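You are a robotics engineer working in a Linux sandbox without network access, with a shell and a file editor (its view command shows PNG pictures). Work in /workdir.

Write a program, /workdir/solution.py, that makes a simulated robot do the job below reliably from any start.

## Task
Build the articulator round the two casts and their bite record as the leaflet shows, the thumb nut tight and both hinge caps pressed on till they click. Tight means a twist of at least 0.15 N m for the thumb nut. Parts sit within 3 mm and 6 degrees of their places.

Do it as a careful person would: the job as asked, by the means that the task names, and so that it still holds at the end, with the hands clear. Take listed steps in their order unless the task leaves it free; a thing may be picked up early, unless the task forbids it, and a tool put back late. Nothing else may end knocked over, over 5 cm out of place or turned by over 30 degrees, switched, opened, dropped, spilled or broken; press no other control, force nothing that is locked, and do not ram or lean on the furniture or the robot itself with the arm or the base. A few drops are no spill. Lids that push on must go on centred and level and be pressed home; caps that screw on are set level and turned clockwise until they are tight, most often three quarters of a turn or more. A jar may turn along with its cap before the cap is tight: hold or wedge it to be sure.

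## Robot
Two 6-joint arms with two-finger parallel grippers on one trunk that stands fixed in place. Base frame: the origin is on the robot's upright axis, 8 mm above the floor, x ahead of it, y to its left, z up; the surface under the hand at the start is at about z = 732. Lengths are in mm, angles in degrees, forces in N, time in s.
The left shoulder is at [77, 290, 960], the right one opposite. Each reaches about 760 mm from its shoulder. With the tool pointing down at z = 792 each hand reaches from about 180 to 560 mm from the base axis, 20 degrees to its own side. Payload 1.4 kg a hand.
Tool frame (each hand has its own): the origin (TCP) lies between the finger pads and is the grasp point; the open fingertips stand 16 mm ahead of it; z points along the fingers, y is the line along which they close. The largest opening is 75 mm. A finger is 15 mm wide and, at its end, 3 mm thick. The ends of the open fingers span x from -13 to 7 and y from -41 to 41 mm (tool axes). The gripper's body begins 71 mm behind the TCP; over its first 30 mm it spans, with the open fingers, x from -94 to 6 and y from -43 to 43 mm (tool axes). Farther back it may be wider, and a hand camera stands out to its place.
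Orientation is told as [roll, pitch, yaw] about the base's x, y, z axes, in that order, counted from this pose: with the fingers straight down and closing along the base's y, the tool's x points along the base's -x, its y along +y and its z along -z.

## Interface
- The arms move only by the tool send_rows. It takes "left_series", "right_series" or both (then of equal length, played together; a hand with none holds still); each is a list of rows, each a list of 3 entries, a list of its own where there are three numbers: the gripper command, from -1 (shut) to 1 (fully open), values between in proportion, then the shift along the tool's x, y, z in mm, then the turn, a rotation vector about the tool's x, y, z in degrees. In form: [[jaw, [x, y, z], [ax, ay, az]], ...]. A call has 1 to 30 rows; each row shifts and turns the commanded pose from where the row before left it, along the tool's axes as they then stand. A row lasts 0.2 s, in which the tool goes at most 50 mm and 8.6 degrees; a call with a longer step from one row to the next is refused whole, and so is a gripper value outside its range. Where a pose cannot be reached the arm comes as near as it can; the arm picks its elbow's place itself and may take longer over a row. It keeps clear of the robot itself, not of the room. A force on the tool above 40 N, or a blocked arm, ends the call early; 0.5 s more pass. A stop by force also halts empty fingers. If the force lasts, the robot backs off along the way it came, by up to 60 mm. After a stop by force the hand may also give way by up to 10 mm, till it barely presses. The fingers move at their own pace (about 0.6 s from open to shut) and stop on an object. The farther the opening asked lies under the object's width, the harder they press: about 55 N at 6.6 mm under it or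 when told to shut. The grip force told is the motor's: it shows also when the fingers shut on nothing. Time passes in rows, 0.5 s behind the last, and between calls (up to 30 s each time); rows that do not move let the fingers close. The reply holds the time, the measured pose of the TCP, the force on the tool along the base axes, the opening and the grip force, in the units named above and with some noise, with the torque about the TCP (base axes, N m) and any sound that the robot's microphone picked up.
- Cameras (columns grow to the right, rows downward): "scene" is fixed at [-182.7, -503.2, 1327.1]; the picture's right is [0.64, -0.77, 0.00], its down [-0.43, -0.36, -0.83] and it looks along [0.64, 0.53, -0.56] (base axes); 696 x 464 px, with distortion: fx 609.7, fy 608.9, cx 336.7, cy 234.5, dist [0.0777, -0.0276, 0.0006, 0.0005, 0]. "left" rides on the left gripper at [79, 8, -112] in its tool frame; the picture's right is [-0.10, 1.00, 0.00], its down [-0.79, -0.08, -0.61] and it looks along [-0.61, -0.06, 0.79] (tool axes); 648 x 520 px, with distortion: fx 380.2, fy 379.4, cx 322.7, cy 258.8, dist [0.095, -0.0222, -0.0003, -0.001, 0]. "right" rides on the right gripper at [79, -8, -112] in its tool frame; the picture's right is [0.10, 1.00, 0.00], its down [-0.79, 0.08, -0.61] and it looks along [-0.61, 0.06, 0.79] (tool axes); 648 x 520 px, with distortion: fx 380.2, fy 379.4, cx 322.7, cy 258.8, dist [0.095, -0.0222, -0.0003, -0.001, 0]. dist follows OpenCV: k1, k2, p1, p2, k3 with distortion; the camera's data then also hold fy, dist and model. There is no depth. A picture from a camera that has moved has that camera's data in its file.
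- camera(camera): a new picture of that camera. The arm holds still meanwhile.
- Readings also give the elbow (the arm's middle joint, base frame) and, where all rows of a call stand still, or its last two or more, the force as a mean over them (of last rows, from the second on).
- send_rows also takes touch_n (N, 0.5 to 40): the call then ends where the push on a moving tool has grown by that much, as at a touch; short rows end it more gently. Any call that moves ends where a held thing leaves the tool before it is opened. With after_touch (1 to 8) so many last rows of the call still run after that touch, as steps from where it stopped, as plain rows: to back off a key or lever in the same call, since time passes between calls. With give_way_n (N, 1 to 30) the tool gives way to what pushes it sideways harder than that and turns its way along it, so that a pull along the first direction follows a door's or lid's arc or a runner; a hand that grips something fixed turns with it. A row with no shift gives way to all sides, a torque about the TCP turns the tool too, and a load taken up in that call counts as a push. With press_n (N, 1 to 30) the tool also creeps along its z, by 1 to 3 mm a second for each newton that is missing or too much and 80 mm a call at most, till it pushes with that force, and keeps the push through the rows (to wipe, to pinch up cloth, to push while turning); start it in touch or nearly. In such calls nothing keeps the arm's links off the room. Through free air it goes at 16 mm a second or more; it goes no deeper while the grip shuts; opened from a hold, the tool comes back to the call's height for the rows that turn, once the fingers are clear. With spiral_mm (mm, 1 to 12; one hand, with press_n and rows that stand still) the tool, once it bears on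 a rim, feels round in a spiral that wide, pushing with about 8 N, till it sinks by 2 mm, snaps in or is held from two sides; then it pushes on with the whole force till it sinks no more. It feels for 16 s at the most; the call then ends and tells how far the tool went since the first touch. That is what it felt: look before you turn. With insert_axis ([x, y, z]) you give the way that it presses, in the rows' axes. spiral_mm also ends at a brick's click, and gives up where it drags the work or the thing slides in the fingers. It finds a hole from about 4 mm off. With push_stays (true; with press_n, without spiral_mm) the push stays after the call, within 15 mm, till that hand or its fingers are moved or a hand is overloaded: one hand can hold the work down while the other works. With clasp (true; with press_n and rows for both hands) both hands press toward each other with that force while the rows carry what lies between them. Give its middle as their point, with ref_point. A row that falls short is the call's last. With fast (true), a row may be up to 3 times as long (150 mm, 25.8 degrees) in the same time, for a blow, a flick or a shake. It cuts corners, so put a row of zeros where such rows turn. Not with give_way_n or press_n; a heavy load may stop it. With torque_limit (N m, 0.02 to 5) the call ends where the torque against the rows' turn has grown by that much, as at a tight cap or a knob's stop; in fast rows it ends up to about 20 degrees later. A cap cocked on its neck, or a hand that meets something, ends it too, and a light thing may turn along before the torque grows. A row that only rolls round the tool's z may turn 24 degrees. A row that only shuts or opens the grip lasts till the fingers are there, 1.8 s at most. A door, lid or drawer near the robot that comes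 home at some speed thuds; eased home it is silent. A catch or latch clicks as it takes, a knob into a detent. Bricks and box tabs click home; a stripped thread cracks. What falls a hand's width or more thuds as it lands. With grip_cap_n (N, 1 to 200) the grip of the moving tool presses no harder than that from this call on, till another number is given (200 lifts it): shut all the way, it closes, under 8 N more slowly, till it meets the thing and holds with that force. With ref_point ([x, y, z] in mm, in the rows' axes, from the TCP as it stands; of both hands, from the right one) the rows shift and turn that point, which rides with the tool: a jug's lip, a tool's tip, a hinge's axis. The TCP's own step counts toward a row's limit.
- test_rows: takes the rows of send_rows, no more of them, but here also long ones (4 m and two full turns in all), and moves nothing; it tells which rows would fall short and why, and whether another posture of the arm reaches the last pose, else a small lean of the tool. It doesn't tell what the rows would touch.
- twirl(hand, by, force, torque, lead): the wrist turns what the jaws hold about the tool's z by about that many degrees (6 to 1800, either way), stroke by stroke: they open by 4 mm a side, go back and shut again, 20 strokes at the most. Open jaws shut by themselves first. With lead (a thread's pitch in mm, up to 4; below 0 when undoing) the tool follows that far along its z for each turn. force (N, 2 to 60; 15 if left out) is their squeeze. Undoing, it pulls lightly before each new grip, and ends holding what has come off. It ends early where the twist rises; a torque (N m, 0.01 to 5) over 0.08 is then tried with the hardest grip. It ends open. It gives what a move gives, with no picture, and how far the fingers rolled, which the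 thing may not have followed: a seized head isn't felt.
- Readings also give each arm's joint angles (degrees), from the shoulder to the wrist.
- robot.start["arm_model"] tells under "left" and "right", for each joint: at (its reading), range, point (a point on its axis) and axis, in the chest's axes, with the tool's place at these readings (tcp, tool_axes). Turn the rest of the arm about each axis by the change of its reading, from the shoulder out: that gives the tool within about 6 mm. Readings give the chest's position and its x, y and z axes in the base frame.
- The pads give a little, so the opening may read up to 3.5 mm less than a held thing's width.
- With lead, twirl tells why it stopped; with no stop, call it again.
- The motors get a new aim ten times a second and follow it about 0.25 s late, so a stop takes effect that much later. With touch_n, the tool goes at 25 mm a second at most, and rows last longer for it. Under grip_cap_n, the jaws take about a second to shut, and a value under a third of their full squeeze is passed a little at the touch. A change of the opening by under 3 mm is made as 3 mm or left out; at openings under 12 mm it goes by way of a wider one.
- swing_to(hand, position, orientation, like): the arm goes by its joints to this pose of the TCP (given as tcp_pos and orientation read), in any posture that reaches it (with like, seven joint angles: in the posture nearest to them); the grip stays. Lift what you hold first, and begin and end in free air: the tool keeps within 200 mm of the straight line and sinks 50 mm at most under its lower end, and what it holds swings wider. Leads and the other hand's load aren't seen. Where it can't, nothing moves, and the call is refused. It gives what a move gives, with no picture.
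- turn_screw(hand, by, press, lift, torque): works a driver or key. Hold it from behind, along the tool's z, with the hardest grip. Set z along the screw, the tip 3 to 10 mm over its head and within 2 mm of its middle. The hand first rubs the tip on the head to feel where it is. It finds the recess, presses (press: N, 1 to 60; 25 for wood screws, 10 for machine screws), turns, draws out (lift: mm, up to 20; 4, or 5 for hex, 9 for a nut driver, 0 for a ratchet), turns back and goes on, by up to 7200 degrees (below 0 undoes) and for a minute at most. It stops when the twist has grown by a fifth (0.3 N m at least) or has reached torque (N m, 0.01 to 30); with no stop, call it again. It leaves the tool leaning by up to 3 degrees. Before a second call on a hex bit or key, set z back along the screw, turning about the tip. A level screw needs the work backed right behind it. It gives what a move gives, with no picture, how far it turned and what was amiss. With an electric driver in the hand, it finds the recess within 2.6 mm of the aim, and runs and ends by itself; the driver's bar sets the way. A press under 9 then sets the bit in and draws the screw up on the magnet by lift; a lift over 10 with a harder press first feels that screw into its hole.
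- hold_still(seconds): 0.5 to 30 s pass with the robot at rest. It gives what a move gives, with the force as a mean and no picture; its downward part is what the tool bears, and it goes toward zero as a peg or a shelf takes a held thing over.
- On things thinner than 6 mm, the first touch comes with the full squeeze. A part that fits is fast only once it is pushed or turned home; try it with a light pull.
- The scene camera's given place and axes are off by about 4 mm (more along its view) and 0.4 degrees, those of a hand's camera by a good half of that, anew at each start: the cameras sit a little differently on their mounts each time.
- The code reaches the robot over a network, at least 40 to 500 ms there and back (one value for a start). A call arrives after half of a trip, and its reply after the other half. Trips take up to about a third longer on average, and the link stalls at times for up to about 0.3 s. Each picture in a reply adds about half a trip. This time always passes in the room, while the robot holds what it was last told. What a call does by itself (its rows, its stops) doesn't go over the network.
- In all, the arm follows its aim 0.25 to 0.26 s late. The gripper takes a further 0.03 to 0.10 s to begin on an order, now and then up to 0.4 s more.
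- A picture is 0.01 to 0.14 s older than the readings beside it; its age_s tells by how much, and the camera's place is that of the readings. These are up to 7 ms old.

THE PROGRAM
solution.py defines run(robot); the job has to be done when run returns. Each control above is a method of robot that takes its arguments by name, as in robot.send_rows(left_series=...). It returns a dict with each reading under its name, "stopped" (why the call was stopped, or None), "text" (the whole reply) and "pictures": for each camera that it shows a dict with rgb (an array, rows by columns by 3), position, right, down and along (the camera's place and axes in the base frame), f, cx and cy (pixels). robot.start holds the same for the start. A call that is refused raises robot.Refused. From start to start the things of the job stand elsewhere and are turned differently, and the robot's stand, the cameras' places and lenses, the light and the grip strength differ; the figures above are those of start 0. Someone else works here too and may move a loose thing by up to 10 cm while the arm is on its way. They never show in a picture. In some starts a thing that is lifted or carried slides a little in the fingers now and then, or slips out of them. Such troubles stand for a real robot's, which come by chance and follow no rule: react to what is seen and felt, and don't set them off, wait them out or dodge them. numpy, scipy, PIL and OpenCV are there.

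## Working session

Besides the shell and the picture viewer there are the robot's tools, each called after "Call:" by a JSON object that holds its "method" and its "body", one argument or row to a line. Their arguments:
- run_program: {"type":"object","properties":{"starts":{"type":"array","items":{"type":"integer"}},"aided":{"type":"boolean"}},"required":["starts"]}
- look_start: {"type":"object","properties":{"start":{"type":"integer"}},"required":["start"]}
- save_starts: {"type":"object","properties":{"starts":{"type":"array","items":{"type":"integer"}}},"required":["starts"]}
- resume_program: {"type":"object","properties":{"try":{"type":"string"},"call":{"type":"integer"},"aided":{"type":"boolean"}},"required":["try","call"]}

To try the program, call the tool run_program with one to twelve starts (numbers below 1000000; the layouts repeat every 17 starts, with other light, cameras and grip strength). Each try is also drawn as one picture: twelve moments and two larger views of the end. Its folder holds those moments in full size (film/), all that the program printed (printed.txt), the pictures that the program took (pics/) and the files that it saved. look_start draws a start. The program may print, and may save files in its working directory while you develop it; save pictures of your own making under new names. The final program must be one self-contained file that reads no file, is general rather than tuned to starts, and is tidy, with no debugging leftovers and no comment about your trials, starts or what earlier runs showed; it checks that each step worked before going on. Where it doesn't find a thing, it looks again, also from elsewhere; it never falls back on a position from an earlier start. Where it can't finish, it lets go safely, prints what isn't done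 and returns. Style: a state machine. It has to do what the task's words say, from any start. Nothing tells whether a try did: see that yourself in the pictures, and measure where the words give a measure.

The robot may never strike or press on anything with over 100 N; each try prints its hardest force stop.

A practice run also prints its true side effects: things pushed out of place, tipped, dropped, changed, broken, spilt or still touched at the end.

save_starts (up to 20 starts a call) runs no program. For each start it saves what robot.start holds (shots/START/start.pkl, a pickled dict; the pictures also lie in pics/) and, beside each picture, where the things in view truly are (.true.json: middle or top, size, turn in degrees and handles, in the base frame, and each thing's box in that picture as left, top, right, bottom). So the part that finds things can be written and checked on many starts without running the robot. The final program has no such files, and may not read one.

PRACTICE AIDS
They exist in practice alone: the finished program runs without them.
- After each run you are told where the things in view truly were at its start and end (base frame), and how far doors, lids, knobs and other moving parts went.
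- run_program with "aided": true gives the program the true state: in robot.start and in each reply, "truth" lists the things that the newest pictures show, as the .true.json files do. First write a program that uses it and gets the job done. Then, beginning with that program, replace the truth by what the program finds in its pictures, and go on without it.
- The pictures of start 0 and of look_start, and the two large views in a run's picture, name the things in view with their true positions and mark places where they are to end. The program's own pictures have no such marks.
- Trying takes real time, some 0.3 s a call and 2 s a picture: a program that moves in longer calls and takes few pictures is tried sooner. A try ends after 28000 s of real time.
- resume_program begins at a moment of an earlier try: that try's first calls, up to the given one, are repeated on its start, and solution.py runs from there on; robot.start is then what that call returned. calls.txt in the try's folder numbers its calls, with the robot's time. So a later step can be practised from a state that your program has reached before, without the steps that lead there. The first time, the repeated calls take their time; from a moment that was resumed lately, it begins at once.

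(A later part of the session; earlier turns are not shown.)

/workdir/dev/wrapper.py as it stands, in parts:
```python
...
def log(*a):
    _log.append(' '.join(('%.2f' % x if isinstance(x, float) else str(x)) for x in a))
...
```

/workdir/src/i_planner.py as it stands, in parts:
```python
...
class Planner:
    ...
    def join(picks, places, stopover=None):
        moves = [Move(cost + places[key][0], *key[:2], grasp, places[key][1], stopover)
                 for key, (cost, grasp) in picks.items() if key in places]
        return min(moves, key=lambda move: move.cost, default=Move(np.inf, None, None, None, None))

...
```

Call:
{"method": "run_program", "body": {
  "starts": [6,7,8,9,10,11],
  "aided": true
}}

```text
start 6: the program ran to its end; ended at 2300 s after 1242 calls; force stops 0; side effects: none; picture: runs/021_start6/film.png
truly, at the start (base frame, mm): incisal table middle [397.0, 318.0, 748.0], turned 95.0 degrees; mounting plate middle [310.0, 147.0, 747.0], turned -172.0 degrees; yellow lower cast middle [481.0, 201.0, 757.0], turned 135.0 degrees; bite record middle [291.0, 63.0, 743.0], turned 100.0 degrees; green upper cast middle [582.0, 293.0, 768.0], turned -25.0 degrees; fork post middle [538.0, -212.0, 804.0], turned -91.0 degrees; fork post middle [536.0, -312.0, 804.0], turned -91.0 degrees; articulator arm middle [401.0, -176.0, 743.0], turned -109.0 degrees; incisal pin middle [538.0, -264.0, 800.0], turned -91.0 degrees; hinge cap middle [683.0, -315.0, 745.0], turned 109.0 degrees; hinge cap middle [662.0, -397.0, 745.0], turned -138.0 degrees; thumb nut middle [309.0, -40.0, 744.0], turned 18.0 degrees; articulator frame middle [430.0, 2.0, 751.0], turned -90.0 degrees; disinfectant spray bottle middle [547.0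, -648.0, 1020.0], turned -90.0 degrees; disinfectant spray bottle trigger middle [548.0, -618.0, 1088.0], turned to -0.0 degrees (shut 0.0, open 20.0); post stand middle [537.0, -262.0, 752.0], turned -91.0 degrees
truly, at the end (base frame, mm): incisal table middle [368.0, 2.0, 758.0], turned 45.0 degrees; mounting plate middle [439.0, 3.0, 757.0], turned -92.0 degrees; yellow lower cast middle [439.0, 3.0, 780.0], turned -93.0 degrees; bite record middle [437.0, 3.0, 801.0], turned -95.0 degrees; green upper cast middle [439.0, 2.0, 833.0], turned -96.0 degrees; fork post middle [496.0, 57.0, 802.0], turned -90.0 degrees; fork post middle [496.0, -53.0, 802.0], turned -90.0 degrees; articulator arm middle [429.0, 1.0, 845.0], turned -90.0 degrees; incisal pin middle [537.0, -264.0, 800.0], turned -91.0 degrees; hinge cap middle [496.0, 57.0, 861.0], turned 144.0 degrees; hinge cap middle [496.0, -53.0, 860.0], turned -106.0 degrees; thumb nut middle [439.0, 2.0, 858.0], turned -27.0 degrees; model molar middle [348.0, 590.0, 767.0], turned -90.0 degrees; model incisor middle [400.0, 590.0, 769.0], turned -90.0 degrees; disinfectant spray bottle trigger middle [548.0, -618.0, 1088.0], turned to -0.0 degrees (shut 0.0, open 20.0); model canine middle [452.0, 589.0, 771.0], turned -90.0 degrees
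truly, parts that move: disinfectant spray bottle trigger turns from 0 (shut) to 20 (open) degrees: -0 at the start, -0 to -0 on the way, -0 at the end
approach, incisal table: it is no longer there
verify, thumb nut: it does not sit right
press, right cap: it did not click
press, right cap: it did not click
verify, right cap: it does not sit right
press, right cap: it did not click
press, right cap: it did not click
press, right cap: it did not click
press, right cap: it did not click
press, right cap: it did not click
press, right cap: it did not click
not done: the upper cast sits off its place
not done: the arm sits off its place
not done: the right cap is not fastened
not done: the incisal pin is not fitted
calls 1242 pics 230 clock 2300 cpu 197

start 7: the program ran to its end; ended at 1976 s after 944 calls; force stops 0; side effects: none; picture: runs/021_start7/film.png
truly, at the start (base frame, mm): incisal table middle [379.0, 191.0, 742.0], turned 39.0 degrees; mounting plate middle [544.0, 230.0, 741.0], turned -95.0 degrees; yellow lower cast middle [305.0, 43.0, 751.0], turned -20.0 degrees; bite record middle [394.0, 385.0, 737.0], turned -10.0 degrees; green upper cast middle [614.0, 363.0, 761.0], turned 77.0 degrees; fork post middle [573.0, -145.0, 798.0], turned -95.0 degrees; fork post middle [565.0, -245.0, 798.0], turned -95.0 degrees; articulator arm middle [436.0, -128.0, 737.0], turned -86.0 degrees; incisal pin middle [569.0, -197.0, 793.0], turned -95.0 degrees; hinge cap middle [456.0, -237.0, 739.0], turned 74.0 degrees; hinge cap middle [696.0, -256.0, 739.0], turned -37.0 degrees; thumb nut middle [339.0, 246.0, 738.0], turned -135.0 degrees; disinfectant spray bottle middle [613.0, -578.0, 1014.0], turned -86.0 degrees; articulator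 frame middle [450.0, 63.0, 745.0], turned -86.0 degrees; articulator leaflet middle [700.0, 79.0, 864.0], turned -86.0 degrees; post stand middle [569.0, -195.0, 746.0], turned -95.0 degrees
truly, at the end (base frame, mm): incisal table middle [388.0, 59.0, 752.0], turned 12.0 degrees; mounting plate middle [459.0, 64.0, 751.0], turned -88.0 degrees; yellow lower cast middle [459.0, 64.0, 774.0], turned -89.0 degrees; bite record middle [456.0, 63.0, 795.0], turned -89.0 degrees; green upper cast middle [459.0, 62.0, 827.0], turned -87.0 degrees; fork post middle [511.0, 122.0, 796.0], turned -86.0 degrees; fork post middle [521.0, 12.0, 797.0], turned -86.0 degrees; articulator arm middle [449.0, 60.0, 839.0], turned -83.0 degrees; incisal pin middle [389.0, 55.0, 813.0], turned -72.0 degrees; hinge cap middle [509.0, 122.0, 854.0], turned 107.0 degrees; hinge cap middle [523.0, 13.0, 854.0], turned -35.0 degrees; thumb nut middle [460.0, 62.0, 852.0], turned -125.0 degrees; model tongue middle [411.0, 557.0, 752.0], turned -86.0 degrees; model molar middle [327.0, 644.0, 761.0], turned -86.0 degrees; disinfectant spray bottle middle [613.0, -578.0, 1014.0], turned -86.0 degrees; tooth stand middle [403.0, 677.0, 746.0], turned -86.0 degrees
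truly, parts that move: disinfectant spray bottle trigger turns from 0 (shut) to 20 (open) degrees: -0 at the start, -0 to -0 on the way, -0 at the end
carry, thumb nut: stopped: stopped in row 7 (left hand): the held thing left the tool; the commanded pose is now the measured one
verify, left cap: it does not sit right
not done: the right cap sits off its place
not done: the incisal pin sits off its place
calls 944 pics 199 clock 1976 cpu 184

start 8: the program ran to its end; ended at 1918 s after 1036 calls; force stops 0; side effects: none; picture: runs/021_start8/film.png
truly, at the start (base frame, mm): incisal table middle [398.0, 266.0, 757.0], turned 53.0 degrees; mounting plate middle [397.0, 349.0, 756.0], turned 108.0 degrees; yellow lower cast middle [338.0, 187.0, 765.0], turned -36.0 degrees; bite record middle [525.0, 318.0, 751.0], turned 69.0 degrees; green upper cast middle [543.0, 157.0, 776.0], turned -101.0 degrees; fork post middle [591.0, -234.0, 813.0], turned -107.0 degrees; fork post middle [562.0, -329.0, 813.0], turned -107.0 degrees; articulator arm middle [375.0, -198.0, 752.0], turned -61.0 degrees; incisal pin middle [577.0, -283.0, 808.0], turned -107.0 degrees; hinge cap middle [517.0, -425.0, 753.0], turned -4.0 degrees; hinge cap middle [503.0, -286.0, 753.0], turned -94.0 degrees; thumb nut middle [525.0, -85.0, 753.0], turned 85.0 degrees; articulator frame middle [471.0, 34.0, 760.0], turned -94.0 degrees; disinfectant spray bottle middle [546.0, -623.0, 1028.0], turned -94.0 degrees; disinfectant spray bottle trigger middle [548.0, -592.0, 1096.0], turned to -0.0 degrees (shut 0.0, open 20.0); post stand middle [576.0, -281.0, 761.0], turned -107.0 degrees
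truly, at the end (base frame, mm): incisal table middle [409.0, 39.0, 767.0], turned 20.0 degrees; mounting plate middle [480.0, 34.0, 766.0], turned 85.0 degrees; yellow lower cast middle [480.0, 34.0, 788.0], turned -96.0 degrees; bite record middle [477.0, 34.0, 810.0], turned -96.0 degrees; green upper cast middle [480.0, 32.0, 841.0], turned -96.0 degrees; fork post middle [540.0, 85.0, 811.0], turned -94.0 degrees; fork post middle [535.0, -25.0, 811.0], turned -94.0 degrees; articulator arm middle [471.0, 31.0, 854.0], turned -91.0 degrees; incisal pin middle [410.0, 34.0, 828.0], turned -49.0 degrees; hinge cap middle [537.0, -25.0, 868.0], turned 80.0 degrees; hinge cap middle [539.0, 85.0, 868.0], turned -53.0 degrees; thumb nut middle [480.0, 32.0, 867.0], turned 53.0 degrees; disinfectant spray bottle trigger middle [548.0, -592.0, 1096.0], turned to -0.0 degrees (shut 0.0, open 20.0); disinfectant spray bottle middle [546.0, -623.0, 1028.0], turned -94.0 degrees; model tongue middle [499.0, 529.0, 767.0], turned -94.0 degrees; model molar middle [428.0, 626.0, 775.0], turned -94.0 degrees
truly, parts that move: disinfectant spray bottle trigger turns from 0 (shut) to 20 (open) degrees: -0 at the start, -0 to -0 on the way, -0 at the end
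verify, thumb nut: it does not sit right
verify, incisal pin: it does not sit right
not done: the right cap sits off its place
not done: the incisal pin sits off its place
calls 1036 pics 216 clock 1918 cpu 183

start 9: the program ran to its end; ended at 1916 s after 913 calls; force stops 0; side effects: none; picture: runs/021_start9/film.png
truly, at the start (base frame, mm): incisal table middle [262.0, -23.0, 750.0], turned -163.0 degrees; mounting plate middle [280.0, 218.0, 749.0], turned -80.0 degrees; yellow lower cast middle [355.0, 312.0, 758.0], turned 24.0 degrees; bite record middle [453.0, 382.0, 744.0], turned 68.0 degrees; green upper cast middle [481.0, 229.0, 769.0], turned -107.0 degrees; fork post middle [510.0, -153.0, 806.0], turned -89.0 degrees; fork post middle [512.0, -253.0, 806.0], turned -89.0 degrees; articulator arm middle [384.0, -87.0, 745.0], turned -89.0 degrees; incisal pin middle [512.0, -205.0, 801.0], turned -89.0 degrees; hinge cap middle [428.0, -190.0, 746.0], turned 178.0 degrees; hinge cap middle [595.0, -211.0, 746.0], turned 22.0 degrees; thumb nut middle [520.0, -78.0, 746.0], turned -18.0 degrees; articulator frame middle [410.0, 91.0, 753.0], turned -91.0 degrees; disinfectant spray bottle middle [522.0, -561.0, 1021.0], turned -91.0 degrees; disinfectant spray bottle trigger middle [522.0, -531.0, 1089.0], turned to -0.0 degrees (shut 0.0, open 20.0); articulator leaflet middle [667.0, 212.0, 871.0], turned -91.0 degrees
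truly, at the end (base frame, mm): incisal table middle [347.0, 91.0, 760.0], turned -148.0 degrees; mounting plate middle [419.0, 91.0, 759.0], turned -92.0 degrees; yellow lower cast middle [418.0, 91.0, 781.0], turned -93.0 degrees; bite record middle [415.0, 90.0, 803.0], turned -94.0 degrees; green upper cast middle [418.0, 90.0, 834.0], turned -95.0 degrees; fork post middle [476.0, 144.0, 804.0], turned -91.0 degrees; fork post middle [476.0, 35.0, 804.0], turned -91.0 degrees; articulator arm middle [409.0, 89.0, 847.0], turned -89.0 degrees; incisal pin middle [348.0, 88.0, 821.0], turned -31.0 degrees; hinge cap middle [475.0, 144.0, 861.0], turned -152.0 degrees; hinge cap middle [476.0, 35.0, 861.0], turned 38.0 degrees; thumb nut middle [419.0, 90.0, 860.0], turned -15.0 degrees; disinfectant spray bottle trigger middle [522.0, -531.0, 1089.0], turned to -0.0 degrees (shut 0.0, open 20.0); disinfectant spray bottle middle [522.0, -561.0, 1021.0], turned -91.0 degrees; post stand middle [509.0, -203.0, 754.0], turned -89.0 degrees; articulator frame middle [410.0, 91.0, 753.0], turned -91.0 degrees
truly, parts that move: disinfectant spray bottle trigger turns from 0 (shut) to 20 (open) degrees: -0 at the start, -0 to -0 on the way, -0 at the end
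not done: the incisal pin sits off its place
calls 913 pics 198 clock 1915 cpu 155

start 10: the program ran to its end; ended at 1659 s after 919 calls; force stops 0; side effects: none; picture: runs/021_start10/film.png
truly, at the start (base frame, mm): incisal table middle [409.0, 375.0, 752.0], turned 55.0 degrees; mounting plate middle [412.0, 283.0, 751.0], turned -72.0 degrees; yellow lower cast middle [335.0, 398.0, 761.0], turned 14.0 degrees; bite record middle [490.0, 406.0, 746.0], turned -119.0 degrees; green upper cast middle [511.0, 295.0, 771.0], turned -60.0 degrees; fork post middle [619.0, -121.0, 808.0], turned -79.0 degrees; fork post middle [639.0, -219.0, 808.0], turned -79.0 degrees; articulator arm middle [495.0, -87.0, 747.0], turned -85.0 degrees; incisal pin middle [630.0, -172.0, 803.0], turned -79.0 degrees; hinge cap middle [328.0, -54.0, 748.0], turned 97.0 degrees; hinge cap middle [356.0, -5.0, 748.0], turned 156.0 degrees; thumb nut middle [293.0, 260.0, 748.0], turned 48.0 degrees; disinfectant spray bottle middle [581.0, -513.0, 1023.0], turned -89.0 degrees; model molar middle [362.0, 722.0, 770.0], turned -89.0 degrees; disinfectant spray bottle trigger middle [581.0, -482.0, 1091.0], turned to -0.0 degrees (shut 0.0, open 20.0); model tongue middle [440.0, 631.0, 762.0], turned -89.0 degrees
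truly, at the end (base frame, mm): incisal table middle [391.0, 135.0, 762.0], turned 11.0 degrees; mounting plate middle [462.0, 136.0, 761.0], turned -91.0 degrees; yellow lower cast middle [462.0, 136.0, 784.0], turned -92.0 degrees; bite record middle [460.0, 137.0, 805.0], turned -91.0 degrees; green upper cast middle [462.0, 137.0, 837.0], turned -92.0 degrees; fork post middle [519.0, 192.0, 806.0], turned -89.0 degrees; fork post middle [520.0, 81.0, 806.0], turned -89.0 degrees; articulator arm middle [452.0, 137.0, 849.0], turned -90.0 degrees; incisal pin middle [391.0, 137.0, 823.0], turned -30.0 degrees; hinge cap middle [519.0, 81.0, 864.0], turned 128.0 degrees; hinge cap middle [519.0, 192.0, 864.0], turned -43.0 degrees; thumb nut middle [462.0, 137.0, 862.0], turned 81.0 degrees; disinfectant spray bottle trigger middle [581.0, -482.0, 1091.0], turned to -0.0 degrees (shut 0.0, open 20.0); disinfectant spray bottle middle [581.0, -513.0, 1023.0], turned -89.0 degrees; articulator frame middle [453.0, 136.0, 755.0], turned -90.0 degrees; model molar middle [362.0, 722.0, 770.0], turned -89.0 degrees
truly, parts that move: disinfectant spray bottle trigger turns from 0 (shut) to 20 (open) degrees: -0 at the start, -0 to -0 on the way, -0 at the end
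verify, bite record: it does not sit right
approach, left cap: it is no longer there
calls 919 pics 170 clock 1659 cpu 134

start 11: the program ran to its end; ended at 1589 s after 890 calls; force stops 0; side effects: none; picture: runs/021_start11/film.png
truly, at the start (base frame, mm): incisal table middle [305.0, 273.0, 746.0], turned -4.0 degrees; mounting plate middle [374.0, 326.0, 745.0], turned -68.0 degrees; yellow lower cast middle [396.0, 421.0, 755.0], turned -178.0 degrees; bite record middle [452.0, 331.0, 740.0], turned -90.0 degrees; green upper cast middle [479.0, 506.0, 765.0], turned 119.0 degrees; fork post middle [503.0, -68.0, 802.0], turned -91.0 degrees; fork post middle [502.0, -168.0, 802.0], turned -91.0 degrees; articulator arm middle [339.0, -226.0, 741.0], turned -95.0 degrees; incisal pin middle [503.0, -120.0, 797.0], turned -91.0 degrees; hinge cap middle [339.0, -41.0, 742.0], turned -51.0 degrees; hinge cap middle [712.0, -116.0, 742.0], turned 159.0 degrees; thumb nut middle [509.0, 43.0, 742.0], turned -118.0 degrees; disinfectant spray bottle middle [532.0, -478.0, 1017.0], turned -91.0 degrees; articulator frame middle [419.0, 173.0, 749.0], turned -91.0 degrees; disinfectant spray bottle trigger middle [533.0, -447.0, 1085.0], turned to -0.0 degrees (shut 0.0, open 20.0); articulator leaflet middle [662.0, 175.0, 868.0], turned -89.0 degrees
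truly, at the end (base frame, mm): incisal table middle [357.0, 174.0, 756.0], turned -20.0 degrees; mounting plate middle [428.0, 174.0, 755.0], turned -91.0 degrees; yellow lower cast middle [427.0, 174.0, 778.0], turned -92.0 degrees; bite record middle [425.0, 174.0, 799.0], turned -92.0 degrees; green upper cast middle [429.0, 173.0, 831.0], turned -93.0 degrees; fork post middle [486.0, 228.0, 800.0], turned -91.0 degrees; fork post middle [485.0, 117.0, 800.0], turned -91.0 degrees; articulator arm middle [418.0, 173.0, 843.0], turned -91.0 degrees; incisal pin middle [357.0, 173.0, 817.0], turned -45.0 degrees; hinge cap middle [485.0, 117.0, 858.0], turned -19.0 degrees; hinge cap middle [486.0, 228.0, 858.0], turned -138.0 degrees; thumb nut middle [429.0, 173.0, 856.0], turned -12.0 degrees; disinfectant spray bottle trigger middle [533.0, -447.0, 1085.0], turned to -0.0 degrees (shut 0.0, open 20.0); disinfectant spray bottle middle [532.0, -478.0, 1017.0], turned -91.0 degrees; articulator frame middle [419.0, 173.0, 749.0], turned -91.0 degrees; model tongue middle [417.0, 669.0, 756.0], turned -91.0 degrees
truly, parts that move: disinfectant spray bottle trigger turns from 0 (shut) to 20 (open) degrees: -0 at the start, -0 to -0 on the way, -0 at the end
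verify, left post: it does not sit right
calls 890 pics 176 clock 1589 cpu 124
```

```bash
cd /workdir; python3 dev/truth.py end runs/021*; for s in 6 7 9; do echo == $s; n=$(grep -m1 "^REACH_NUT" runs/021_start$s/log.txt | sed 's/.*#\([0-9]*\).*/\1/'); (python3 dev/truth.py 021_start$s $n 950; grep -E "^(TIGHTEN|CENTRE_ARM|PRESS|INSERT|INSPECT)" runs/021_start$s/log.txt | sed 's/\(.*\) #\([0-9]*\).*/\2 \1/' | awk -v n=$n '$1>n && $1<950') | sort -n | cut -c1-150 | tail -32; done
```

```text
021_start10 tab 0,-1,0 | pla 0,0,0 y-1 | low 0,0,0 y-2 | rec 0,1,0 y-1 | upp 0,1,0 y-2 | Rpos 1,0,0 y1 | Lpos 0,1,0 y1 | arm 0,1,0 | nut 0,1,0 | Lcap 0,1,0 | Rcap 0,0,0 | pin 0,1,-1 t1
021_start11 tab 0,0,0 | pla 0,1,0 | low -1,1,0 y-1 | rec -1,1,0 y-1 | upp 1,0,0 y-2 | Lpos 0,1,0 | Rpos 1,0,0 | arm 0,0,0 | nut 1,0,0 | Lcap 0,1,0 | Rcap 1,0,0 | pin 1,-1,-1
021_start6 tab 0,-1,0 | pla 0,0,0 y-2 | low 0,0,0 y-3 | rec 0,0,0 y-5 | upp 0,-1,0 y-6 | Lpos 0,-1,0 | Rpos 0,-1,0 | arm 0,-2,0 | nut 0,-1,0 | Lcap 0,-1,1 | Rcap 0,-1,0
021_start7 tab 0,0,0 | pla 0,0,0 y-2 | low 1,0,0 y-3 | rec -1,0,0 y-3 | upp 0,-2,0 y-1 | Lpos -1,0,0 t2 | Rpos 1,-1,1 t2 | arm 0,-3,0 y3 | nut 1,-2,0 | Lcap -3,0,0 t2 | Rcap 3,0,0 t2 | pin 1,-4,-1 t4
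021_start8 tab 0,1,0 | pla 0,1,0 y-1 | low 0,1,-1 y-2 | rec -1,0,0 y-2 | upp 1,-1,-1 y-2 | Rpos 2,1,0 t2 | Lpos -1,1,0 t1 | arm 1,-3,0 y3 | nut 0,-1,0 | Lcap -2,1,-1 t1 | Rcap 4,1,-1 t2 | pin 2,-4,-1 t4
021_start9 tab 0,-1,0 | pla 0,0,0 y-1 | low -1,0,-1 y-2 | rec -2,-1,0 y-3 | upp 0,-1,-1 y-4 | Rpos 1,0,0 t1 | Lpos -1,-1,0 t1 | arm 0,-2,0 y2 | nut 0,-1,0 | Lcap -2,-1,-1 t1 | Rcap 1,0,-1 t1 | pin 1,-4,-1 t2
== 6
695 upp 0,1,0 y-5 | Rpos 0,0,0 y-1 | arm 0,0,0 | nut 0,1,1
698 TIGHTEN thumb nut
722 CENTRE_ARM thumb nut
724 pla 0,0,0 y-2 | rec 0,1,0 y-9 | upp 0,2,0 y-10 | Lpos 2,-1,1 y-1 t2 | Rpos -2,-1,1 y-1 t2 | arm 0,1,0 y-4 | nut 0,2,0
726 rec -1,2,0 y-5 | upp 0,2,0 y-6 | Lpos 0,0,0 t1 | Rpos -1,0,0 y-1 | arm -1,1,0 | nut -1,2,0
728 rec -1,1,0 y-5 | upp 0,0,0 y-3 | Lpos -1,1,1 t2 | Rpos 2,0,1 t3 | arm 1,-2,0 y3 | nut 0,0,0
730 upp 0,-1,0 y-2 | Lpos -1,1,1 t3 | arm 0,-2,0 y4 | nut 0,-1,1
732 arm 0,-2,1 y4
734 Rpos 2,0,1 t2
737 upp 0,-1,0 y-4 | Lpos -1,0,1 y-1 t1 | Rpos 1,0,1 t1 | arm 0,-2,0 y2 | nut 0,-1,0
760 INSERT left cap
763 Lcap -1,1,13
784 upp 0,0,0 y-6 | Lpos 0,0,0 | Rpos 0,0,0 | arm 0,-1,0 | nut 0,0,0 | Lcap 1,1,1 t1
787 Lcap 0,0,1
787 PRESS left cap
803 Lcap 0,0,0
822 INSERT right cap
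825 Rcap 2,0,12
840 upp 0,0,0 y-5 | Rpos 1,0,1 y-1 t2 | arm 1,-1,0 y1 | Rcap 2,0,0 t2
843 PRESS right cap
843 Rpos 0,0,0 y-1 t1 | nut 1,0,0 | Rcap 1,0,0 t1
861 upp 0,0,0 y-6 | Rpos 0,0,0 y-1 | arm 1,-1,0 | nut 0,0,0 | Rcap 1,0,0
865 PRESS right cap
886 Rpos 0,0,0 | Rcap 0,0,0
899 rec 0,0,0 y-5 | upp 0,3,3 y-7 t9 | Lpos 0,1,1 t1 | arm -1,4,2 t9 | nut -2,7,3 t9 | Lcap 0,3,2 t3
901 INSERT right cap
901 upp 0,4,4 y-8 t13 | Lpos 0,2,1 t2 | arm -2,5,3 y-2 t13 | nut -4,9,4 t13 | Lcap 0,4,2 t8
908 rec 0,1,0 y-6 | upp 2,2,4 y-4 t12 | Lpos 0,2,1 t3 | arm 1,3,3 y2 t12 | nut -1,6,4 t12 | Lcap -1,5,2 t6
915 rec 1,1,1 y-8 t1 | upp 4,0,4 y-2 t11 | Lpos -1,2,1 t3 | arm 2,-1,3 y4 t11 | nut 0,3,4 t11 | Lcap -3,5,2 t7
922 rec 1,1,1 y-8 t2 | upp 6,-1,4 y-1 t11 | arm 4,-1,3 y5 t11 | nut 2,3,4 t11 | Lcap -2,5,2 t7
931 frame 430,3,751 y-90 | tab 0,-1,0 | pla 0,-1,0 y-2 | low 0,-1,0 y-3 | rec 0,0,0 y-5 | upp 2,0,0 y-4 | Lpos 0,0,0 t1 | Rpos 2,0,1 t3 | arm 2,-1,0 y
934 pla 0,0,0 y-2 | low 0,0,0 y-3 | rec -1,1,0 y-4 | upp 0,2,0 y-7 | Lpos 0,-1,0 | Rpos 0,-1,0 | arm 1,1,0 y-1 | nut 0,2,0 | Lcap 1,0,1 | Rcap 0,0,0
== 7
731 Lcap 1,-1,13
740 Lpos 1,-1,0 t1 | nut 1,-1,0 | Lcap 2,-1,1 t1
743 Lpos 1,-1,0 | nut 2,-1,0 | Lcap 0,0,1
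743 PRESS left cap
759 Lcap 1,-1,0
777 INSERT right cap
779 Rcap -2,0,11
791 nut 1,-1,0 | Rcap 0,0,1 t1
794 PRESS right cap
794 Rcap 0,0,1
808 Rcap 0,-1,0
824 INSERT incisal pin
854 rec 0,1,0 y-3 | upp 0,-1,0 y-5 | arm 0,-1,0 y-1 | pin 0,0,-1
857 INSPECT 
857 pin 0,-1,-1
877 CENTRE_ARM thumb nut
879 rec 0,0,0 y-3 | upp 0,-1,0 y-4 | arm 0,-1,0
881 upp 1,-1,0 y-1 | Lpos -1,2,1 t2 | Rpos 1,-1,1 t2 | arm 0,-1,0 y3 | Lcap -3,3,0 t2 | Rcap 3,0,0 t2 | pin 1,-4,-1 t3
883 upp 0,-1,0 t1 | Lpos -2,1,1 t3 | Rpos 1,0,1 t2 | arm 0,-2,0 y4 t1 | nut 0,-1,0 t1 | Lcap -4,3,0 t3 | Rcap 4,0,0 t2 | pin 0,-4,-1 t4
887 Rpos 1,-1,1 t2 | Lcap -4,2,0 t3 | Rcap 3,0,0 t2
889 Rpos 1,0,1 t2 | Lcap -4,3,0 t3 | Rcap 4,0,0 t2
892 INSPECT 
892 upp 0,-2,0 y-2 | Lpos 0,0,0 y-1 t1 | Rpos 0,-1,0 t1 | arm 0,-2,0 y2 | nut 1,-2,0 | Lcap -1,0,0 t1 | Rcap 1,-1,0 t1 | pin 0,-3,-1 t3
916 CENTRE_ARM thumb nut
918 upp 1,-1,0 y-2 | arm 1,-2,0 y2 | nut 1,-1,0 | pin 1,-3,-1 t3
920 upp 0,-2,0 y-1 | Lpos -1,1,1 t2 | Rpos 1,-1,1 t2 | arm 0,-3,0 y3 | nut 1,-2,0 | Lcap -4,1,0 t2 | Rcap 3,0,0 t2 | pin 1,-5,-1 t4
922 rec -1,0,0 y-2 | upp 0,-2,0 | Lpos -2,1,1 t3 | Rpos 1,0,1 t2 | arm 0,-3,0 y4 | Lcap -4,1,0 t3 | Rcap 4,0,0 t2 | pin 1,-5,-1 t5
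924 nut 0,-2,0 | pin 0,-5,-1 t5
926 Rpos 1,-1,1 t2 | Rcap 3,0,0 t2
928 rec -1,0,0 y-3 | upp 0,-2,0 t1 | Lpos -2,1,1 t2 | arm 0,-3,0 y4 t1 | nut 0,-2,0 t1 | Lcap -4,1,0 t2
931 INSPECT 
931 upp 0,-2,0 y-1 | Lpos -1,0,0 t2 | arm 0,-3,0 y3 | nut 1,-2,0 | Lcap -3,0,0 t2 | pin 1,-4,-1 t4
== 9
730 Rpos 0,-1,0 | Rcap 0,-1,0
745 upp 1,-1,-1 y-6 | nut 0,-1,0 | Rcap 0,-1,-1
760 INSERT incisal pin
787 rec -2,-1,0 y-4 | upp -1,0,-1 y-6 | Rpos 0,-1,0 y1 | Lpos -1,-1,0 | arm -1,-1,0 | nut -1,0,0 | Lcap -1,-1,-1 | pin 0,-2,-1
790 INSPECT 
811 CENTRE_ARM thumb nut
813 upp 0,-1,-1 y-6 | nut -1,-1,0
815 upp 0,-1,-1 y-3 | Rpos 1,-1,0 y1 t1 | Lpos -2,0,0 y1 t2 | arm -1,-2,0 y3 | Lcap -3,0,0 t2 | Rcap 2,0,-1 t1 | pin 0,-4,-1 t2
817 rec -2,-1,0 y-5 | upp 0,-2,-1 y-6 | Rpos 0,-1,0 y1 t1 | Lpos -1,0,0 | arm 0,-3,0 | nut 0,-2,0 | Lcap -1,0,-1 | Rcap 0,-1,-1 t1 | pin 0,-2,-1
819 rec -2,-1,0 y-4 | upp 1,-1,-1 y-3 | Rpos 1,0,0 y1 t2 | Lpos -2,0,0 y1 t2 | arm 0,-3,0 y3 | nut 0,-1,0 | Lcap -3,1,0 t2 | Rcap 3,1,0 t2 | pin 0,-5,
821 rec -1,-1,0 y-3 | upp 1,-1,-1 y-2 t1 | Rpos 2,0,0 t3 | Lpos -2,1,0 t3 | arm 0,-3,0 y4 t1 | nut 0,-1,0 t1 | Lcap -5,2,0 t3 | Rcap 4,1,0 t3 | pin 0,
823 upp 1,-2,-1 y-2 t1 | nut 0,-2,0 t1 | Rcap 5,1,0 t3
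826 INSPECT 
826 rec -1,-1,0 y-4 | upp 1,-2,-1 y-4 | Rpos 1,0,0 t1 | Lpos -1,-1,0 t1 | arm 0,-3,0 y2 | nut 0,-2,0 | Lcap -1,-1,-1 t1 | Rcap 2,-1,-1 t1 | pin 1,-4,-
848 CENTRE_ARM thumb nut
850 Rpos 1,-1,0 t1 | Lpos -1,0,0 t1 | Lcap -1,0,-1 t1 | Rcap 1,-1,-1 t1
852 rec -1,-1,0 y-3 | upp 0,-2,-1 y-3 | Rpos 1,0,0 y1 t2 | Lpos -2,0,0 t2 | arm 0,-4,0 y4 | Lcap -4,0,0 t2 | Rcap 3,1,0 t2 | pin 1,-6,-1 t4
854 upp 0,-2,-1 y-2 | Rpos 2,0,0 t2 | arm 0,-3,0 y4 | Rcap 3,0,-1 t2
856 rec -1,-1,0 y-4 | upp 0,-2,-1 y-3 | Rpos 1,0,0 t2 | pin 1,-5,-1 t4
858 rec -2,-1,0 y-4 | upp -1,-1,-1 y-6 | Rpos 0,-1,0 t1 | Lpos -1,0,0 | arm -1,-2,0 | nut -1,-1,0 | Lcap -1,0,-1 | Rcap -1,-2,-1 t1 | pin 0,-2,-1
860 rec -1,-1,0 y-4 | upp 0,0,-1 y-3 | Rpos 1,-1,0 y1 t2 | Lpos -2,1,0 y1 t2 | arm 0,-2,0 y3 | nut 0,0,0 | Lcap -4,2,0 t2 | Rcap 3,-1,-1 t2 | pin 1,-4
863 INSPECT 
863 upp 1,-1,-1 y-5 | Rpos 1,-1,0 y1 | Lpos -1,-1,0 | arm 0,-2,0 y1 | nut 0,-1,0 | Lcap -1,-1,-1 | Rcap 1,-1,-1 | pin 0,-3,-1 t1
885 CENTRE_ARM thumb nut
887 upp 0,0,-1 y-5 | Lpos -1,0,0 | Lcap -1,0,-1 | pin 1,-2,-1 t1
889 rec -2,-1,0 y-4 | upp 0,0,-1 y-3 t1 | Rpos 2,0,0 t2 | Lpos -2,1,0 t2 | arm 0,-2,0 y4 t1 | nut 0,-1,0 t1 | Lcap -4,2,0 t2 | Rcap 4,1,0 t2 | pin 1,-
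891 rec -2,-1,0 y-3 | upp 1,-1,-1 y-2 t1
893 rec -2,-1,0 y-4 | upp 1,-1,-1 y-3 t1 | Rpos 1,0,0 t2 | Lpos -2,0,0 t2 | arm 0,-2,0 y3 t1 | Lcap -4,1,0 t2 | Rcap 3,0,-1 t2
895 rec -2,-1,0 y-3 | upp 0,-1,-1 y-5 t1 | Rpos 0,0,0 | Lpos -1,0,0 t1 | arm -1,-2,0 y1 t1 | nut -1,-1,0 t1 | Lcap -2,0,-1 t1 | Rcap 0,0,-1 | pin 0,-3
897 upp 0,-1,-1 y-3 t1 | Rpos 1,0,0 t1 | Lpos -2,0,0 t3 | arm -1,-3,0 y3 t1 | Lcap -5,1,0 t3 | Rcap 2,1,-1 t1 | pin 0,-5,-1 t3
900 INSPECT 
900 upp 0,-1,-1 y-4 | Lpos -1,-1,0 t1 | arm 0,-2,0 y2 | nut 0,-1,0 | Lcap -2,-1,-1 t1 | Rcap 1,0,-1 t1 | pin 1,-4,-1 t2
```

```bash
cd /workdir && cat > dev/nut.py <<'EOF'
"""python3 dev/nut.py runs... : per stroke the cast's estimated yaw (rel frame / rel arm) at each look, and the twist readings at the end"""
import sys,re,numpy as np
for run in sys.argv[1:]:
    out=[];tz=[]
    for l in open(run+'/log.txt'):
        w=l.split()
        if not w: continue
        if w[0] in('GRIP_NUT','RUN_DOWN','TIGHTEN','CENTRE_ARM','SLACKEN'):
            if tz and max(tz)>.17: out.append('T'+','.join('%d'%(t*100) for t in tz[-9:]))
            tz=[];out.append({'GRIP_NUT':'|','RUN_DOWN':'run','TIGHTEN':'step','CENTRE_ARM':'centre','SLACKEN':'slack'}[w[0]])
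        if w[0]=='tighten': tz.append(float(re.findall(r'\[(.*?)\]',l)[-1].split()[2]))
        if w[0]=='NUT' and out:
            if tz and max(tz)>.17: out.append('T'+','.join('%d'%(t*100) for t in tz[-9:]));tz=[]
            v=[np.array(x.split(),float) for x in re.findall(r'\[(.*?)\]',l)];out.append(('h%.1f '%v[0][2] if out[-1]=='|' else '')+'%.0f/%.0f'%(v[2][5],v[1][5]))
        if w[0]=='SETBACK' and out: out.append('SETBACK')
        if l.startswith('PLAN left cap'): break
    print(run[5:],' '.join(out))
EOF
python3 dev/nut.py runs/021*; grep -B3 -A2 heard runs/021_start6/log.txt | cut -c1-190; for s in 7 8 9 10 11; do grep -A1 heard runs/021_start$s/log.txt | cut -c1-120; done
```

```text
021_start10 | h6.1 -0/-0 -0/-0 run | h5.8 -2/-1 -2/-0 1/1 run | h5.1 0/0 -0/0 run | h4.7 -2/-0 -2/-1 -1/0 -1/0 run | h3.9 -2/-0 -2/-0 -1/1 -1/0 run | h3.4 -2/-1 -2/-1 -1/-0 1/0 run | h2.7 -0/-0 -0/-0 run | h2.2 -2/-0 -2/-0 -1/1 -0/1 step | h1.9 -3/-0 -3/-0 1/1 step | h1.0 -2/0 -3/0 -2/1 -1/1 step | h0.3 -3/0 -4/0 -2/0 0/1 step T5,4,8,11,22,26,32,37,35 centre -5/-3 -2/1 -2/0
021_start11 | h5.9 -0/0 -0/1 run | h5.5 -1/0 -1/0 -0/1 run | h5.2 -1/-0 -1/0 -1/0 0/1 run | h4.6 -0/0 -1/0 -0/1 run | h4.0 -2/-0 -2/-0 -1/-0 1/1 run | h3.5 0/0 -0/0 run | h2.9 -1/-0 -1/-0 1/0 run | h2.3 -0/-0 -0/0 step | h1.9 -3/-0 -3/-0 -2/0 -0/0 step | h1.2 -3/-0 -4/-0 -2/1 -1/0 step | h0.7 -3/-0 -4/-0 -2/0 -2/0 step T1,5,9,23,25,28,34,39,42 centre -6/-4 -2/1 -0/3 0/3 1/3 -1/1
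021_start6 | h5.9 -0/-0 0/-0 run | h5.3 -1/-1 -2/-1 -1/-0 -0/0 run | h4.7 -2/-0 -2/-0 -0/0 run | h4.1 -1/-0 -1/-0 -0/1 run | h3.6 -1/-0 -2/-0 -1/1 -0/1 run | h3.1 -2/-0 -2/-0 -2/0 -0/1 run | h2.6 -1/-1 -1/-0 -0/1 run | h2.3 -1/0 -1/0 -1/0 -0/1 step | h1.6 -4/-0 -3/-0 -2/0 -2/1 step | h1.2 -4/-0 -4/-1 -3/0 -0/1 step | h0.7 -4/-1 -4/-1 -3/1 -3/1 step | h0.2 -5/-0 -6/-1 -4/1 -4/1 step T7,5,9,20,26,34,28,33,39 centre -9/-3 -6/0 -3/4 -2/4 -2/4 -2/4 -3/3
021_start7 | h5.8 0/0 0/0 run | h5.2 -1/0 -1/0 0/1 run | h4.7 -1/1 -1/1 -0/1 run | h4.1 -2/0 -2/0 -3/0 -0/1 run | h3.7 -1/0 -1/0 0/2 run | h3.1 -1/0 -1/0 0/1 run | h2.5 -0/1 -1/0 1/1 run | h1.9 -0/1 -1/1 0/1 step | h1.4 -3/0 -3/0 -3/1 -1/1 step | h1.1 -5/0 -5/0 -3/1 -0/1 step | h0.5 -5/0 -5/0 -4/1 -3/1 step T3,12,16,23,25,28,35,33,42 centre -8/1 -2/3 -1/3 -1/4 -1/4 -0/4 -2/2
021_start8 | h5.9 -0/0 -0/0 run | h5.3 -2/-0 -2/-1 -0/1 run | h4.7 -2/-0 -2/-0 0/1 run | h4.4 -1/-0 -2/-0 -1/1 0/1 run | h4.0 -1/-0 -1/-0 -0/0 run | h3.6 -1/-0 -1/-0 0/1 run | h3.3 -1/0 -2/0 -1/1 -0/1 run | h2.9 -1/0 -1/0 -0/1 run | h2.5 -1/0 -1/0 -0/1 run | h2.3 -1/0 -1/0 -1/1 0/0 step | h2.2 -2/-0 -3/-0 -1/1 -1/1 step | h1.4 -2/0 -3/0 -3/-0 -0/1 step | h1.2 -4/0 -5/0 -2/1 -1/1 step | h0.3 -3/1 -4/1 -2/1 -2/1 step | h0.4 -5/0 -5/0 -4/1 -4/1 step | h-0.1 -6/0 -6/0 -5/1 -4/2 step T6,5,17,18,22,25,28,38,38 centre -8/-3 -2/3 -3/2
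021_start9 | h5.8 -1/-1 -1/-1 0/-0 run | h5.7 -1/-1 -2/-1 -0/-1 run | h5.2 -1/-1 -1/-1 -1/-1 -0/-1 run | h4.5 -2/-1 -2/-1 -0/0 run | h3.8 -2/-0 -3/-1 -3/-0 -1/0 run | h3.2 -3/-1 -3/-1 -1/-0 -0/-0 run | h2.5 -2/-0 -2/-0 -1/-0 -1/-0 run | h2.0 -2/-1 -2/-1 -0/-1 step | h1.5 -4/-1 -4/-1 -1/0 -0/0 step | h1.0 -5/-1 -5/-1 -4/0 -3/0 step T8,2,8,7,5,5,2,8,18 | h0.3 -8/-2 -8/-2 -7/-2 -7/-1 step T-2,22,28,32,37,41 centre -9/-4 -2/3 -2/4 -4/2
    press #796 moved [-0.9 -0.7 -1.4 -0.2  0.3  0. ] lag6 -0.03 F [-1.  -0.4  7.5] T [ 0.   -0.04  0.  ] 0.00
    press #797 moved [-1.3 -0.8 -2.2 -0.3  0.5  0. ] lag6 -0.02 F [-1.  -1.  12.1] T [ 0.06 -0.03  0.  ] 0.00
    press #798 moved [-0.8  0.2 -1.7 -0.2  0.3  0.1] lag6 0.04 F [-1.   0.2 16. ] T [ 0.03 -0.1  -0.01] 0.00
   #799 send_rows {'heard': 'snap'}
    press #799 moved [-1.4 -0.9 -3.8 -0.4  0.5  0.1] lag6 -0.01 F [-0.1 -1.2 20.3] T [ 0.04 -0.1  -0.05] 0.00
    follow #801 r 4 [488.  56. 898.] q [41. 45. 64. 35. 95.  8.] err [-0.02  0.6  -0.55  0.17  0.07 -0.05] load [-0.5  -0.51 -0.24  0.41 -0.12 -0.5 ] fr [0.3  1.39 0.7  0.69 0.64 0.75]
--
    creep #830 [ 0.6 -0.2 -5.  -0.2 -0.7 -0.1] -> [-3.4 -2.4 -5.4 -0.8  0.5 -0.1] dq [ 0.01  0.01  0.52 -1.77 -0.01  0.01] F [1.3 0.1 2. ] push 0.0 h 6.92
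    creep #831 [-3.4 -2.4 -5.  -0.8  0.5 -0.1] -> [-2.9 -0.9 -3.5 -0.5  0.5  0.1] dq [ 0.04 -0.13  0.35 -0.18  0.4   0.02] F [-0.3  0.   4.9] push 2.5 h 5.43
    creep #832 [-2.9 -0.9 -5.  -0.5  0.5  0.1] -> [-2.9 -1.2 -5.1 -0.6  0.5  0. ] dq [-0.04  0.01 -0.03 -0.04 -0.21 -0.07] F [-1.7 -1.6  1.7] push 0.0 h 5.53
   #833 send_rows {'heard': 'snap'}
    creep #833 [-2.9 -1.2 -5.  -0.6  0.5  0. ] -> [ 0.4  0.7  1.1  0.  -0.6  0. ] dq [ 0.01  0.67 -0.01  0.71  0.02  0.04] F [-1.3 -0.4  2.2] push 2.5 h -0.59
    creep #834 [ 0.4  0.7 -2.5  0.  -0.6  0. ] -> [-0.7 -0.1 -2.9 -0.2 -0.3  0. ] dq [ 0.05 -0.05  0.11 -0.49  0.1   0.03] F [-1.  -0.8  2.9] push 0.0 h -0.20
--
    creep #896 [-0.6 -1.4 -6.3  0.1 -0.  -0.2] -> [-0.1  0.2  0.8  0.4  0.2 -0. ] dq [ 0.08  0.08  1.64 -1.69  0.48  0.03] F [0.4 0.8 0.4]
    jaws #897 (0, 30) 27.80 27.3 F [ 0.7  0.3 -0.1]
LIFT right cap #897 t=1701 cpu=159
   #898 send_rows {'heard': 'pop'}
    follow #898 r 5 [485. -57. 883.] q [29. 40. 71. 45. 89. -1.] err [-0.01  0.95  0.3  -0.43 -0.19 -0.01] load [-0.68 -0.35 -1.07  0.95 -0.14 -0.88] fr [0.23 1.38 1.11 0.85 0.6  0.68]
  look #899 p178 r 0.8s ffra 85/20, llea 80/23, lcas 80/21, brec 98/34, !ucas 11/47, rpos 71/80, !aarm 9/58, tnut 66/99, lcap 99/100, rcap 98/72
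--
    creep #923 [-4.3 -1.8 -9.5  1.8 -6.5 -0.1] -> [  1.   -3.4 -10.4  -1.4   1.1  -0.4] dq [  0.91  -5.88  13.44 -15.82   1.47   0.07] F [-1.5  0.   6. ] push 0.0 h 17.42
    creep #924 [ 1.  -3.4 -5.  -1.4  1.1 -0.4] -> [-2.7 -5.4 -3.9 -0.9  0.2 -0.1] dq [ 0.03  1.54 -2.61  2.2   0.22  0.28] F [-1.3 -1.2  9. ] push 2.5 h 16.35
    creep #925 [-2.7 -5.4 -5.  -0.9  0.2 -0.1] -> [-2.2 -4.  -4.2 -1.1  1.1  0. ] dq [ 0.01 -0.69  1.71 -2.02  0.32 -0.18] F [-0.1  0.3  1.8] push 0.0 h 15.53
   #926 send_rows {'heard': 'pop'}
    creep #926 [-2.2 -4.  -5.  -1.1  1.1  0. ] -> [ 2.  -1.3 11.9  0.1 -0.8  0.1] dq [-0.    1.97 -0.05  0.46  0.09  0.14] F [-0.9 -1.1  6.8] push 2.5 h -1.35
    creep #927 [ 2.  -1.3 -2.5  0.1 -0.8  0.1] -> [ 0.6 -1.7 -1.9 -0.3  0.2  0.2] dq [ 0.02 -0.29  1.16 -2.05  0.2   0.04] F [-3.  -1.5  8.4] push 0.0 h -1.99
--
      surprise right cap [-0.85 -0.58  0.57 -2.46  1.76  0.  ]
      to target [-1.52  0.11 -0.66 -2.01  2.   -0.86]
RELEASE right cap #931 t=1760 cpu=164
   #932 send_rows {'heard': 'snap'}
    jaws #932 (43.0,) 42.60 0.1 F [-1.1 -1.8  4.6]
    follow #933 r 6 [476. -63. 869.] q [ 31.  27. 101.  13.  93.  -3.] err [-0.1   2.07  0.66  2.44 -0.11 -0.03] load [-0.54  1.19  0.24  2.14 -0.74 -0.67] fr [0.28 1.74 1.15 0.84 0.94 0.7 ]
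   #755 send_rows {'heard': 'snap'}
    press #755 moved [-1.   0.5 -1.6  0.1  0.3  0.1] lag6 -0.09 F [-0.8  0.  16.7] T [-0.03  0.   -0.04] 0.00
--
   #804 send_rows {'heard': 'snap'}
    press #804 moved [-1.1 -0.8 -1.9 -0.3  0.3  0. ] lag6 -0.05 F [-0.5 -1.3 15.9] T [ 0.08 -0.19 -0.04] 0.00
   #792 send_rows {'heard': 'snap'}
    press #792 moved [-0.2 -1.5 -2.1 -0.4  0.  -0.1] lag6 -0.21 F [ 0.5  0.9 16. ] T [ 0.06 -0.11  0.02] 0.00
--
   #841 send_rows {'heard': 'snap'}
    press #841 moved [-1.1 -1.3 -2.5 -0.3  0.3 -0.1] lag6 -0.24 F [ 0.5  1.8 12.1] T [ 0.02 -0.06 -0.02] 0.00
   #690 send_rows {'heard': 'snap'}
    press #690 moved [-2.5  0.8 -2.4  0.2  0.5 -0. ] lag6 -0.15 F [ 1.4 -2.4 12.1] T [ 0.04 -0.02 -0.01] 0.00
--
   #741 send_rows {'heard': 'snap'}
    press #741 moved [-1.1 -0.3 -2.6 -0.2  0.2  0.1] lag6 -0.07 F [ 1.3  1.1 13.9] T [-0.02 -0.01 -0.05] 0.40
   #791 send_rows {'heard': 'snap'}
    press #791 moved [-0.4  0.3 -1.5  0.1  0.2  0. ] lag6 -0.06 F [-1.2 -0.4 14.7] T [0.07 0.   0.  ] 0.00
--
   #846 send_rows {'heard': 'snap'}
    press #846 moved [-0.8  0.2 -1.8  0.1  0.2 -0. ] lag6 0.09 F [ 1.1 -0.6 12.8] T [ 0.01  0.01 -0.02] 0.00
   #764 send_rows {'heard': 'snap'}
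    press #764 moved [ 0.   0.3 -2.1  0.1  0.2 -0. ] lag6 -0.23 F [-2.2 -0.4 16.1] T [-0.01  0.1   0.05] 0.00
--
   #817 send_rows {'heard': 'snap'}
    press #817 moved [ 0.1 -0.  -1.7  0.   0.1 -0. ] lag6 -0.26 F [ 0.8  0.  15.8] T [ 0.02  0.08 -0.03] 0.00
```

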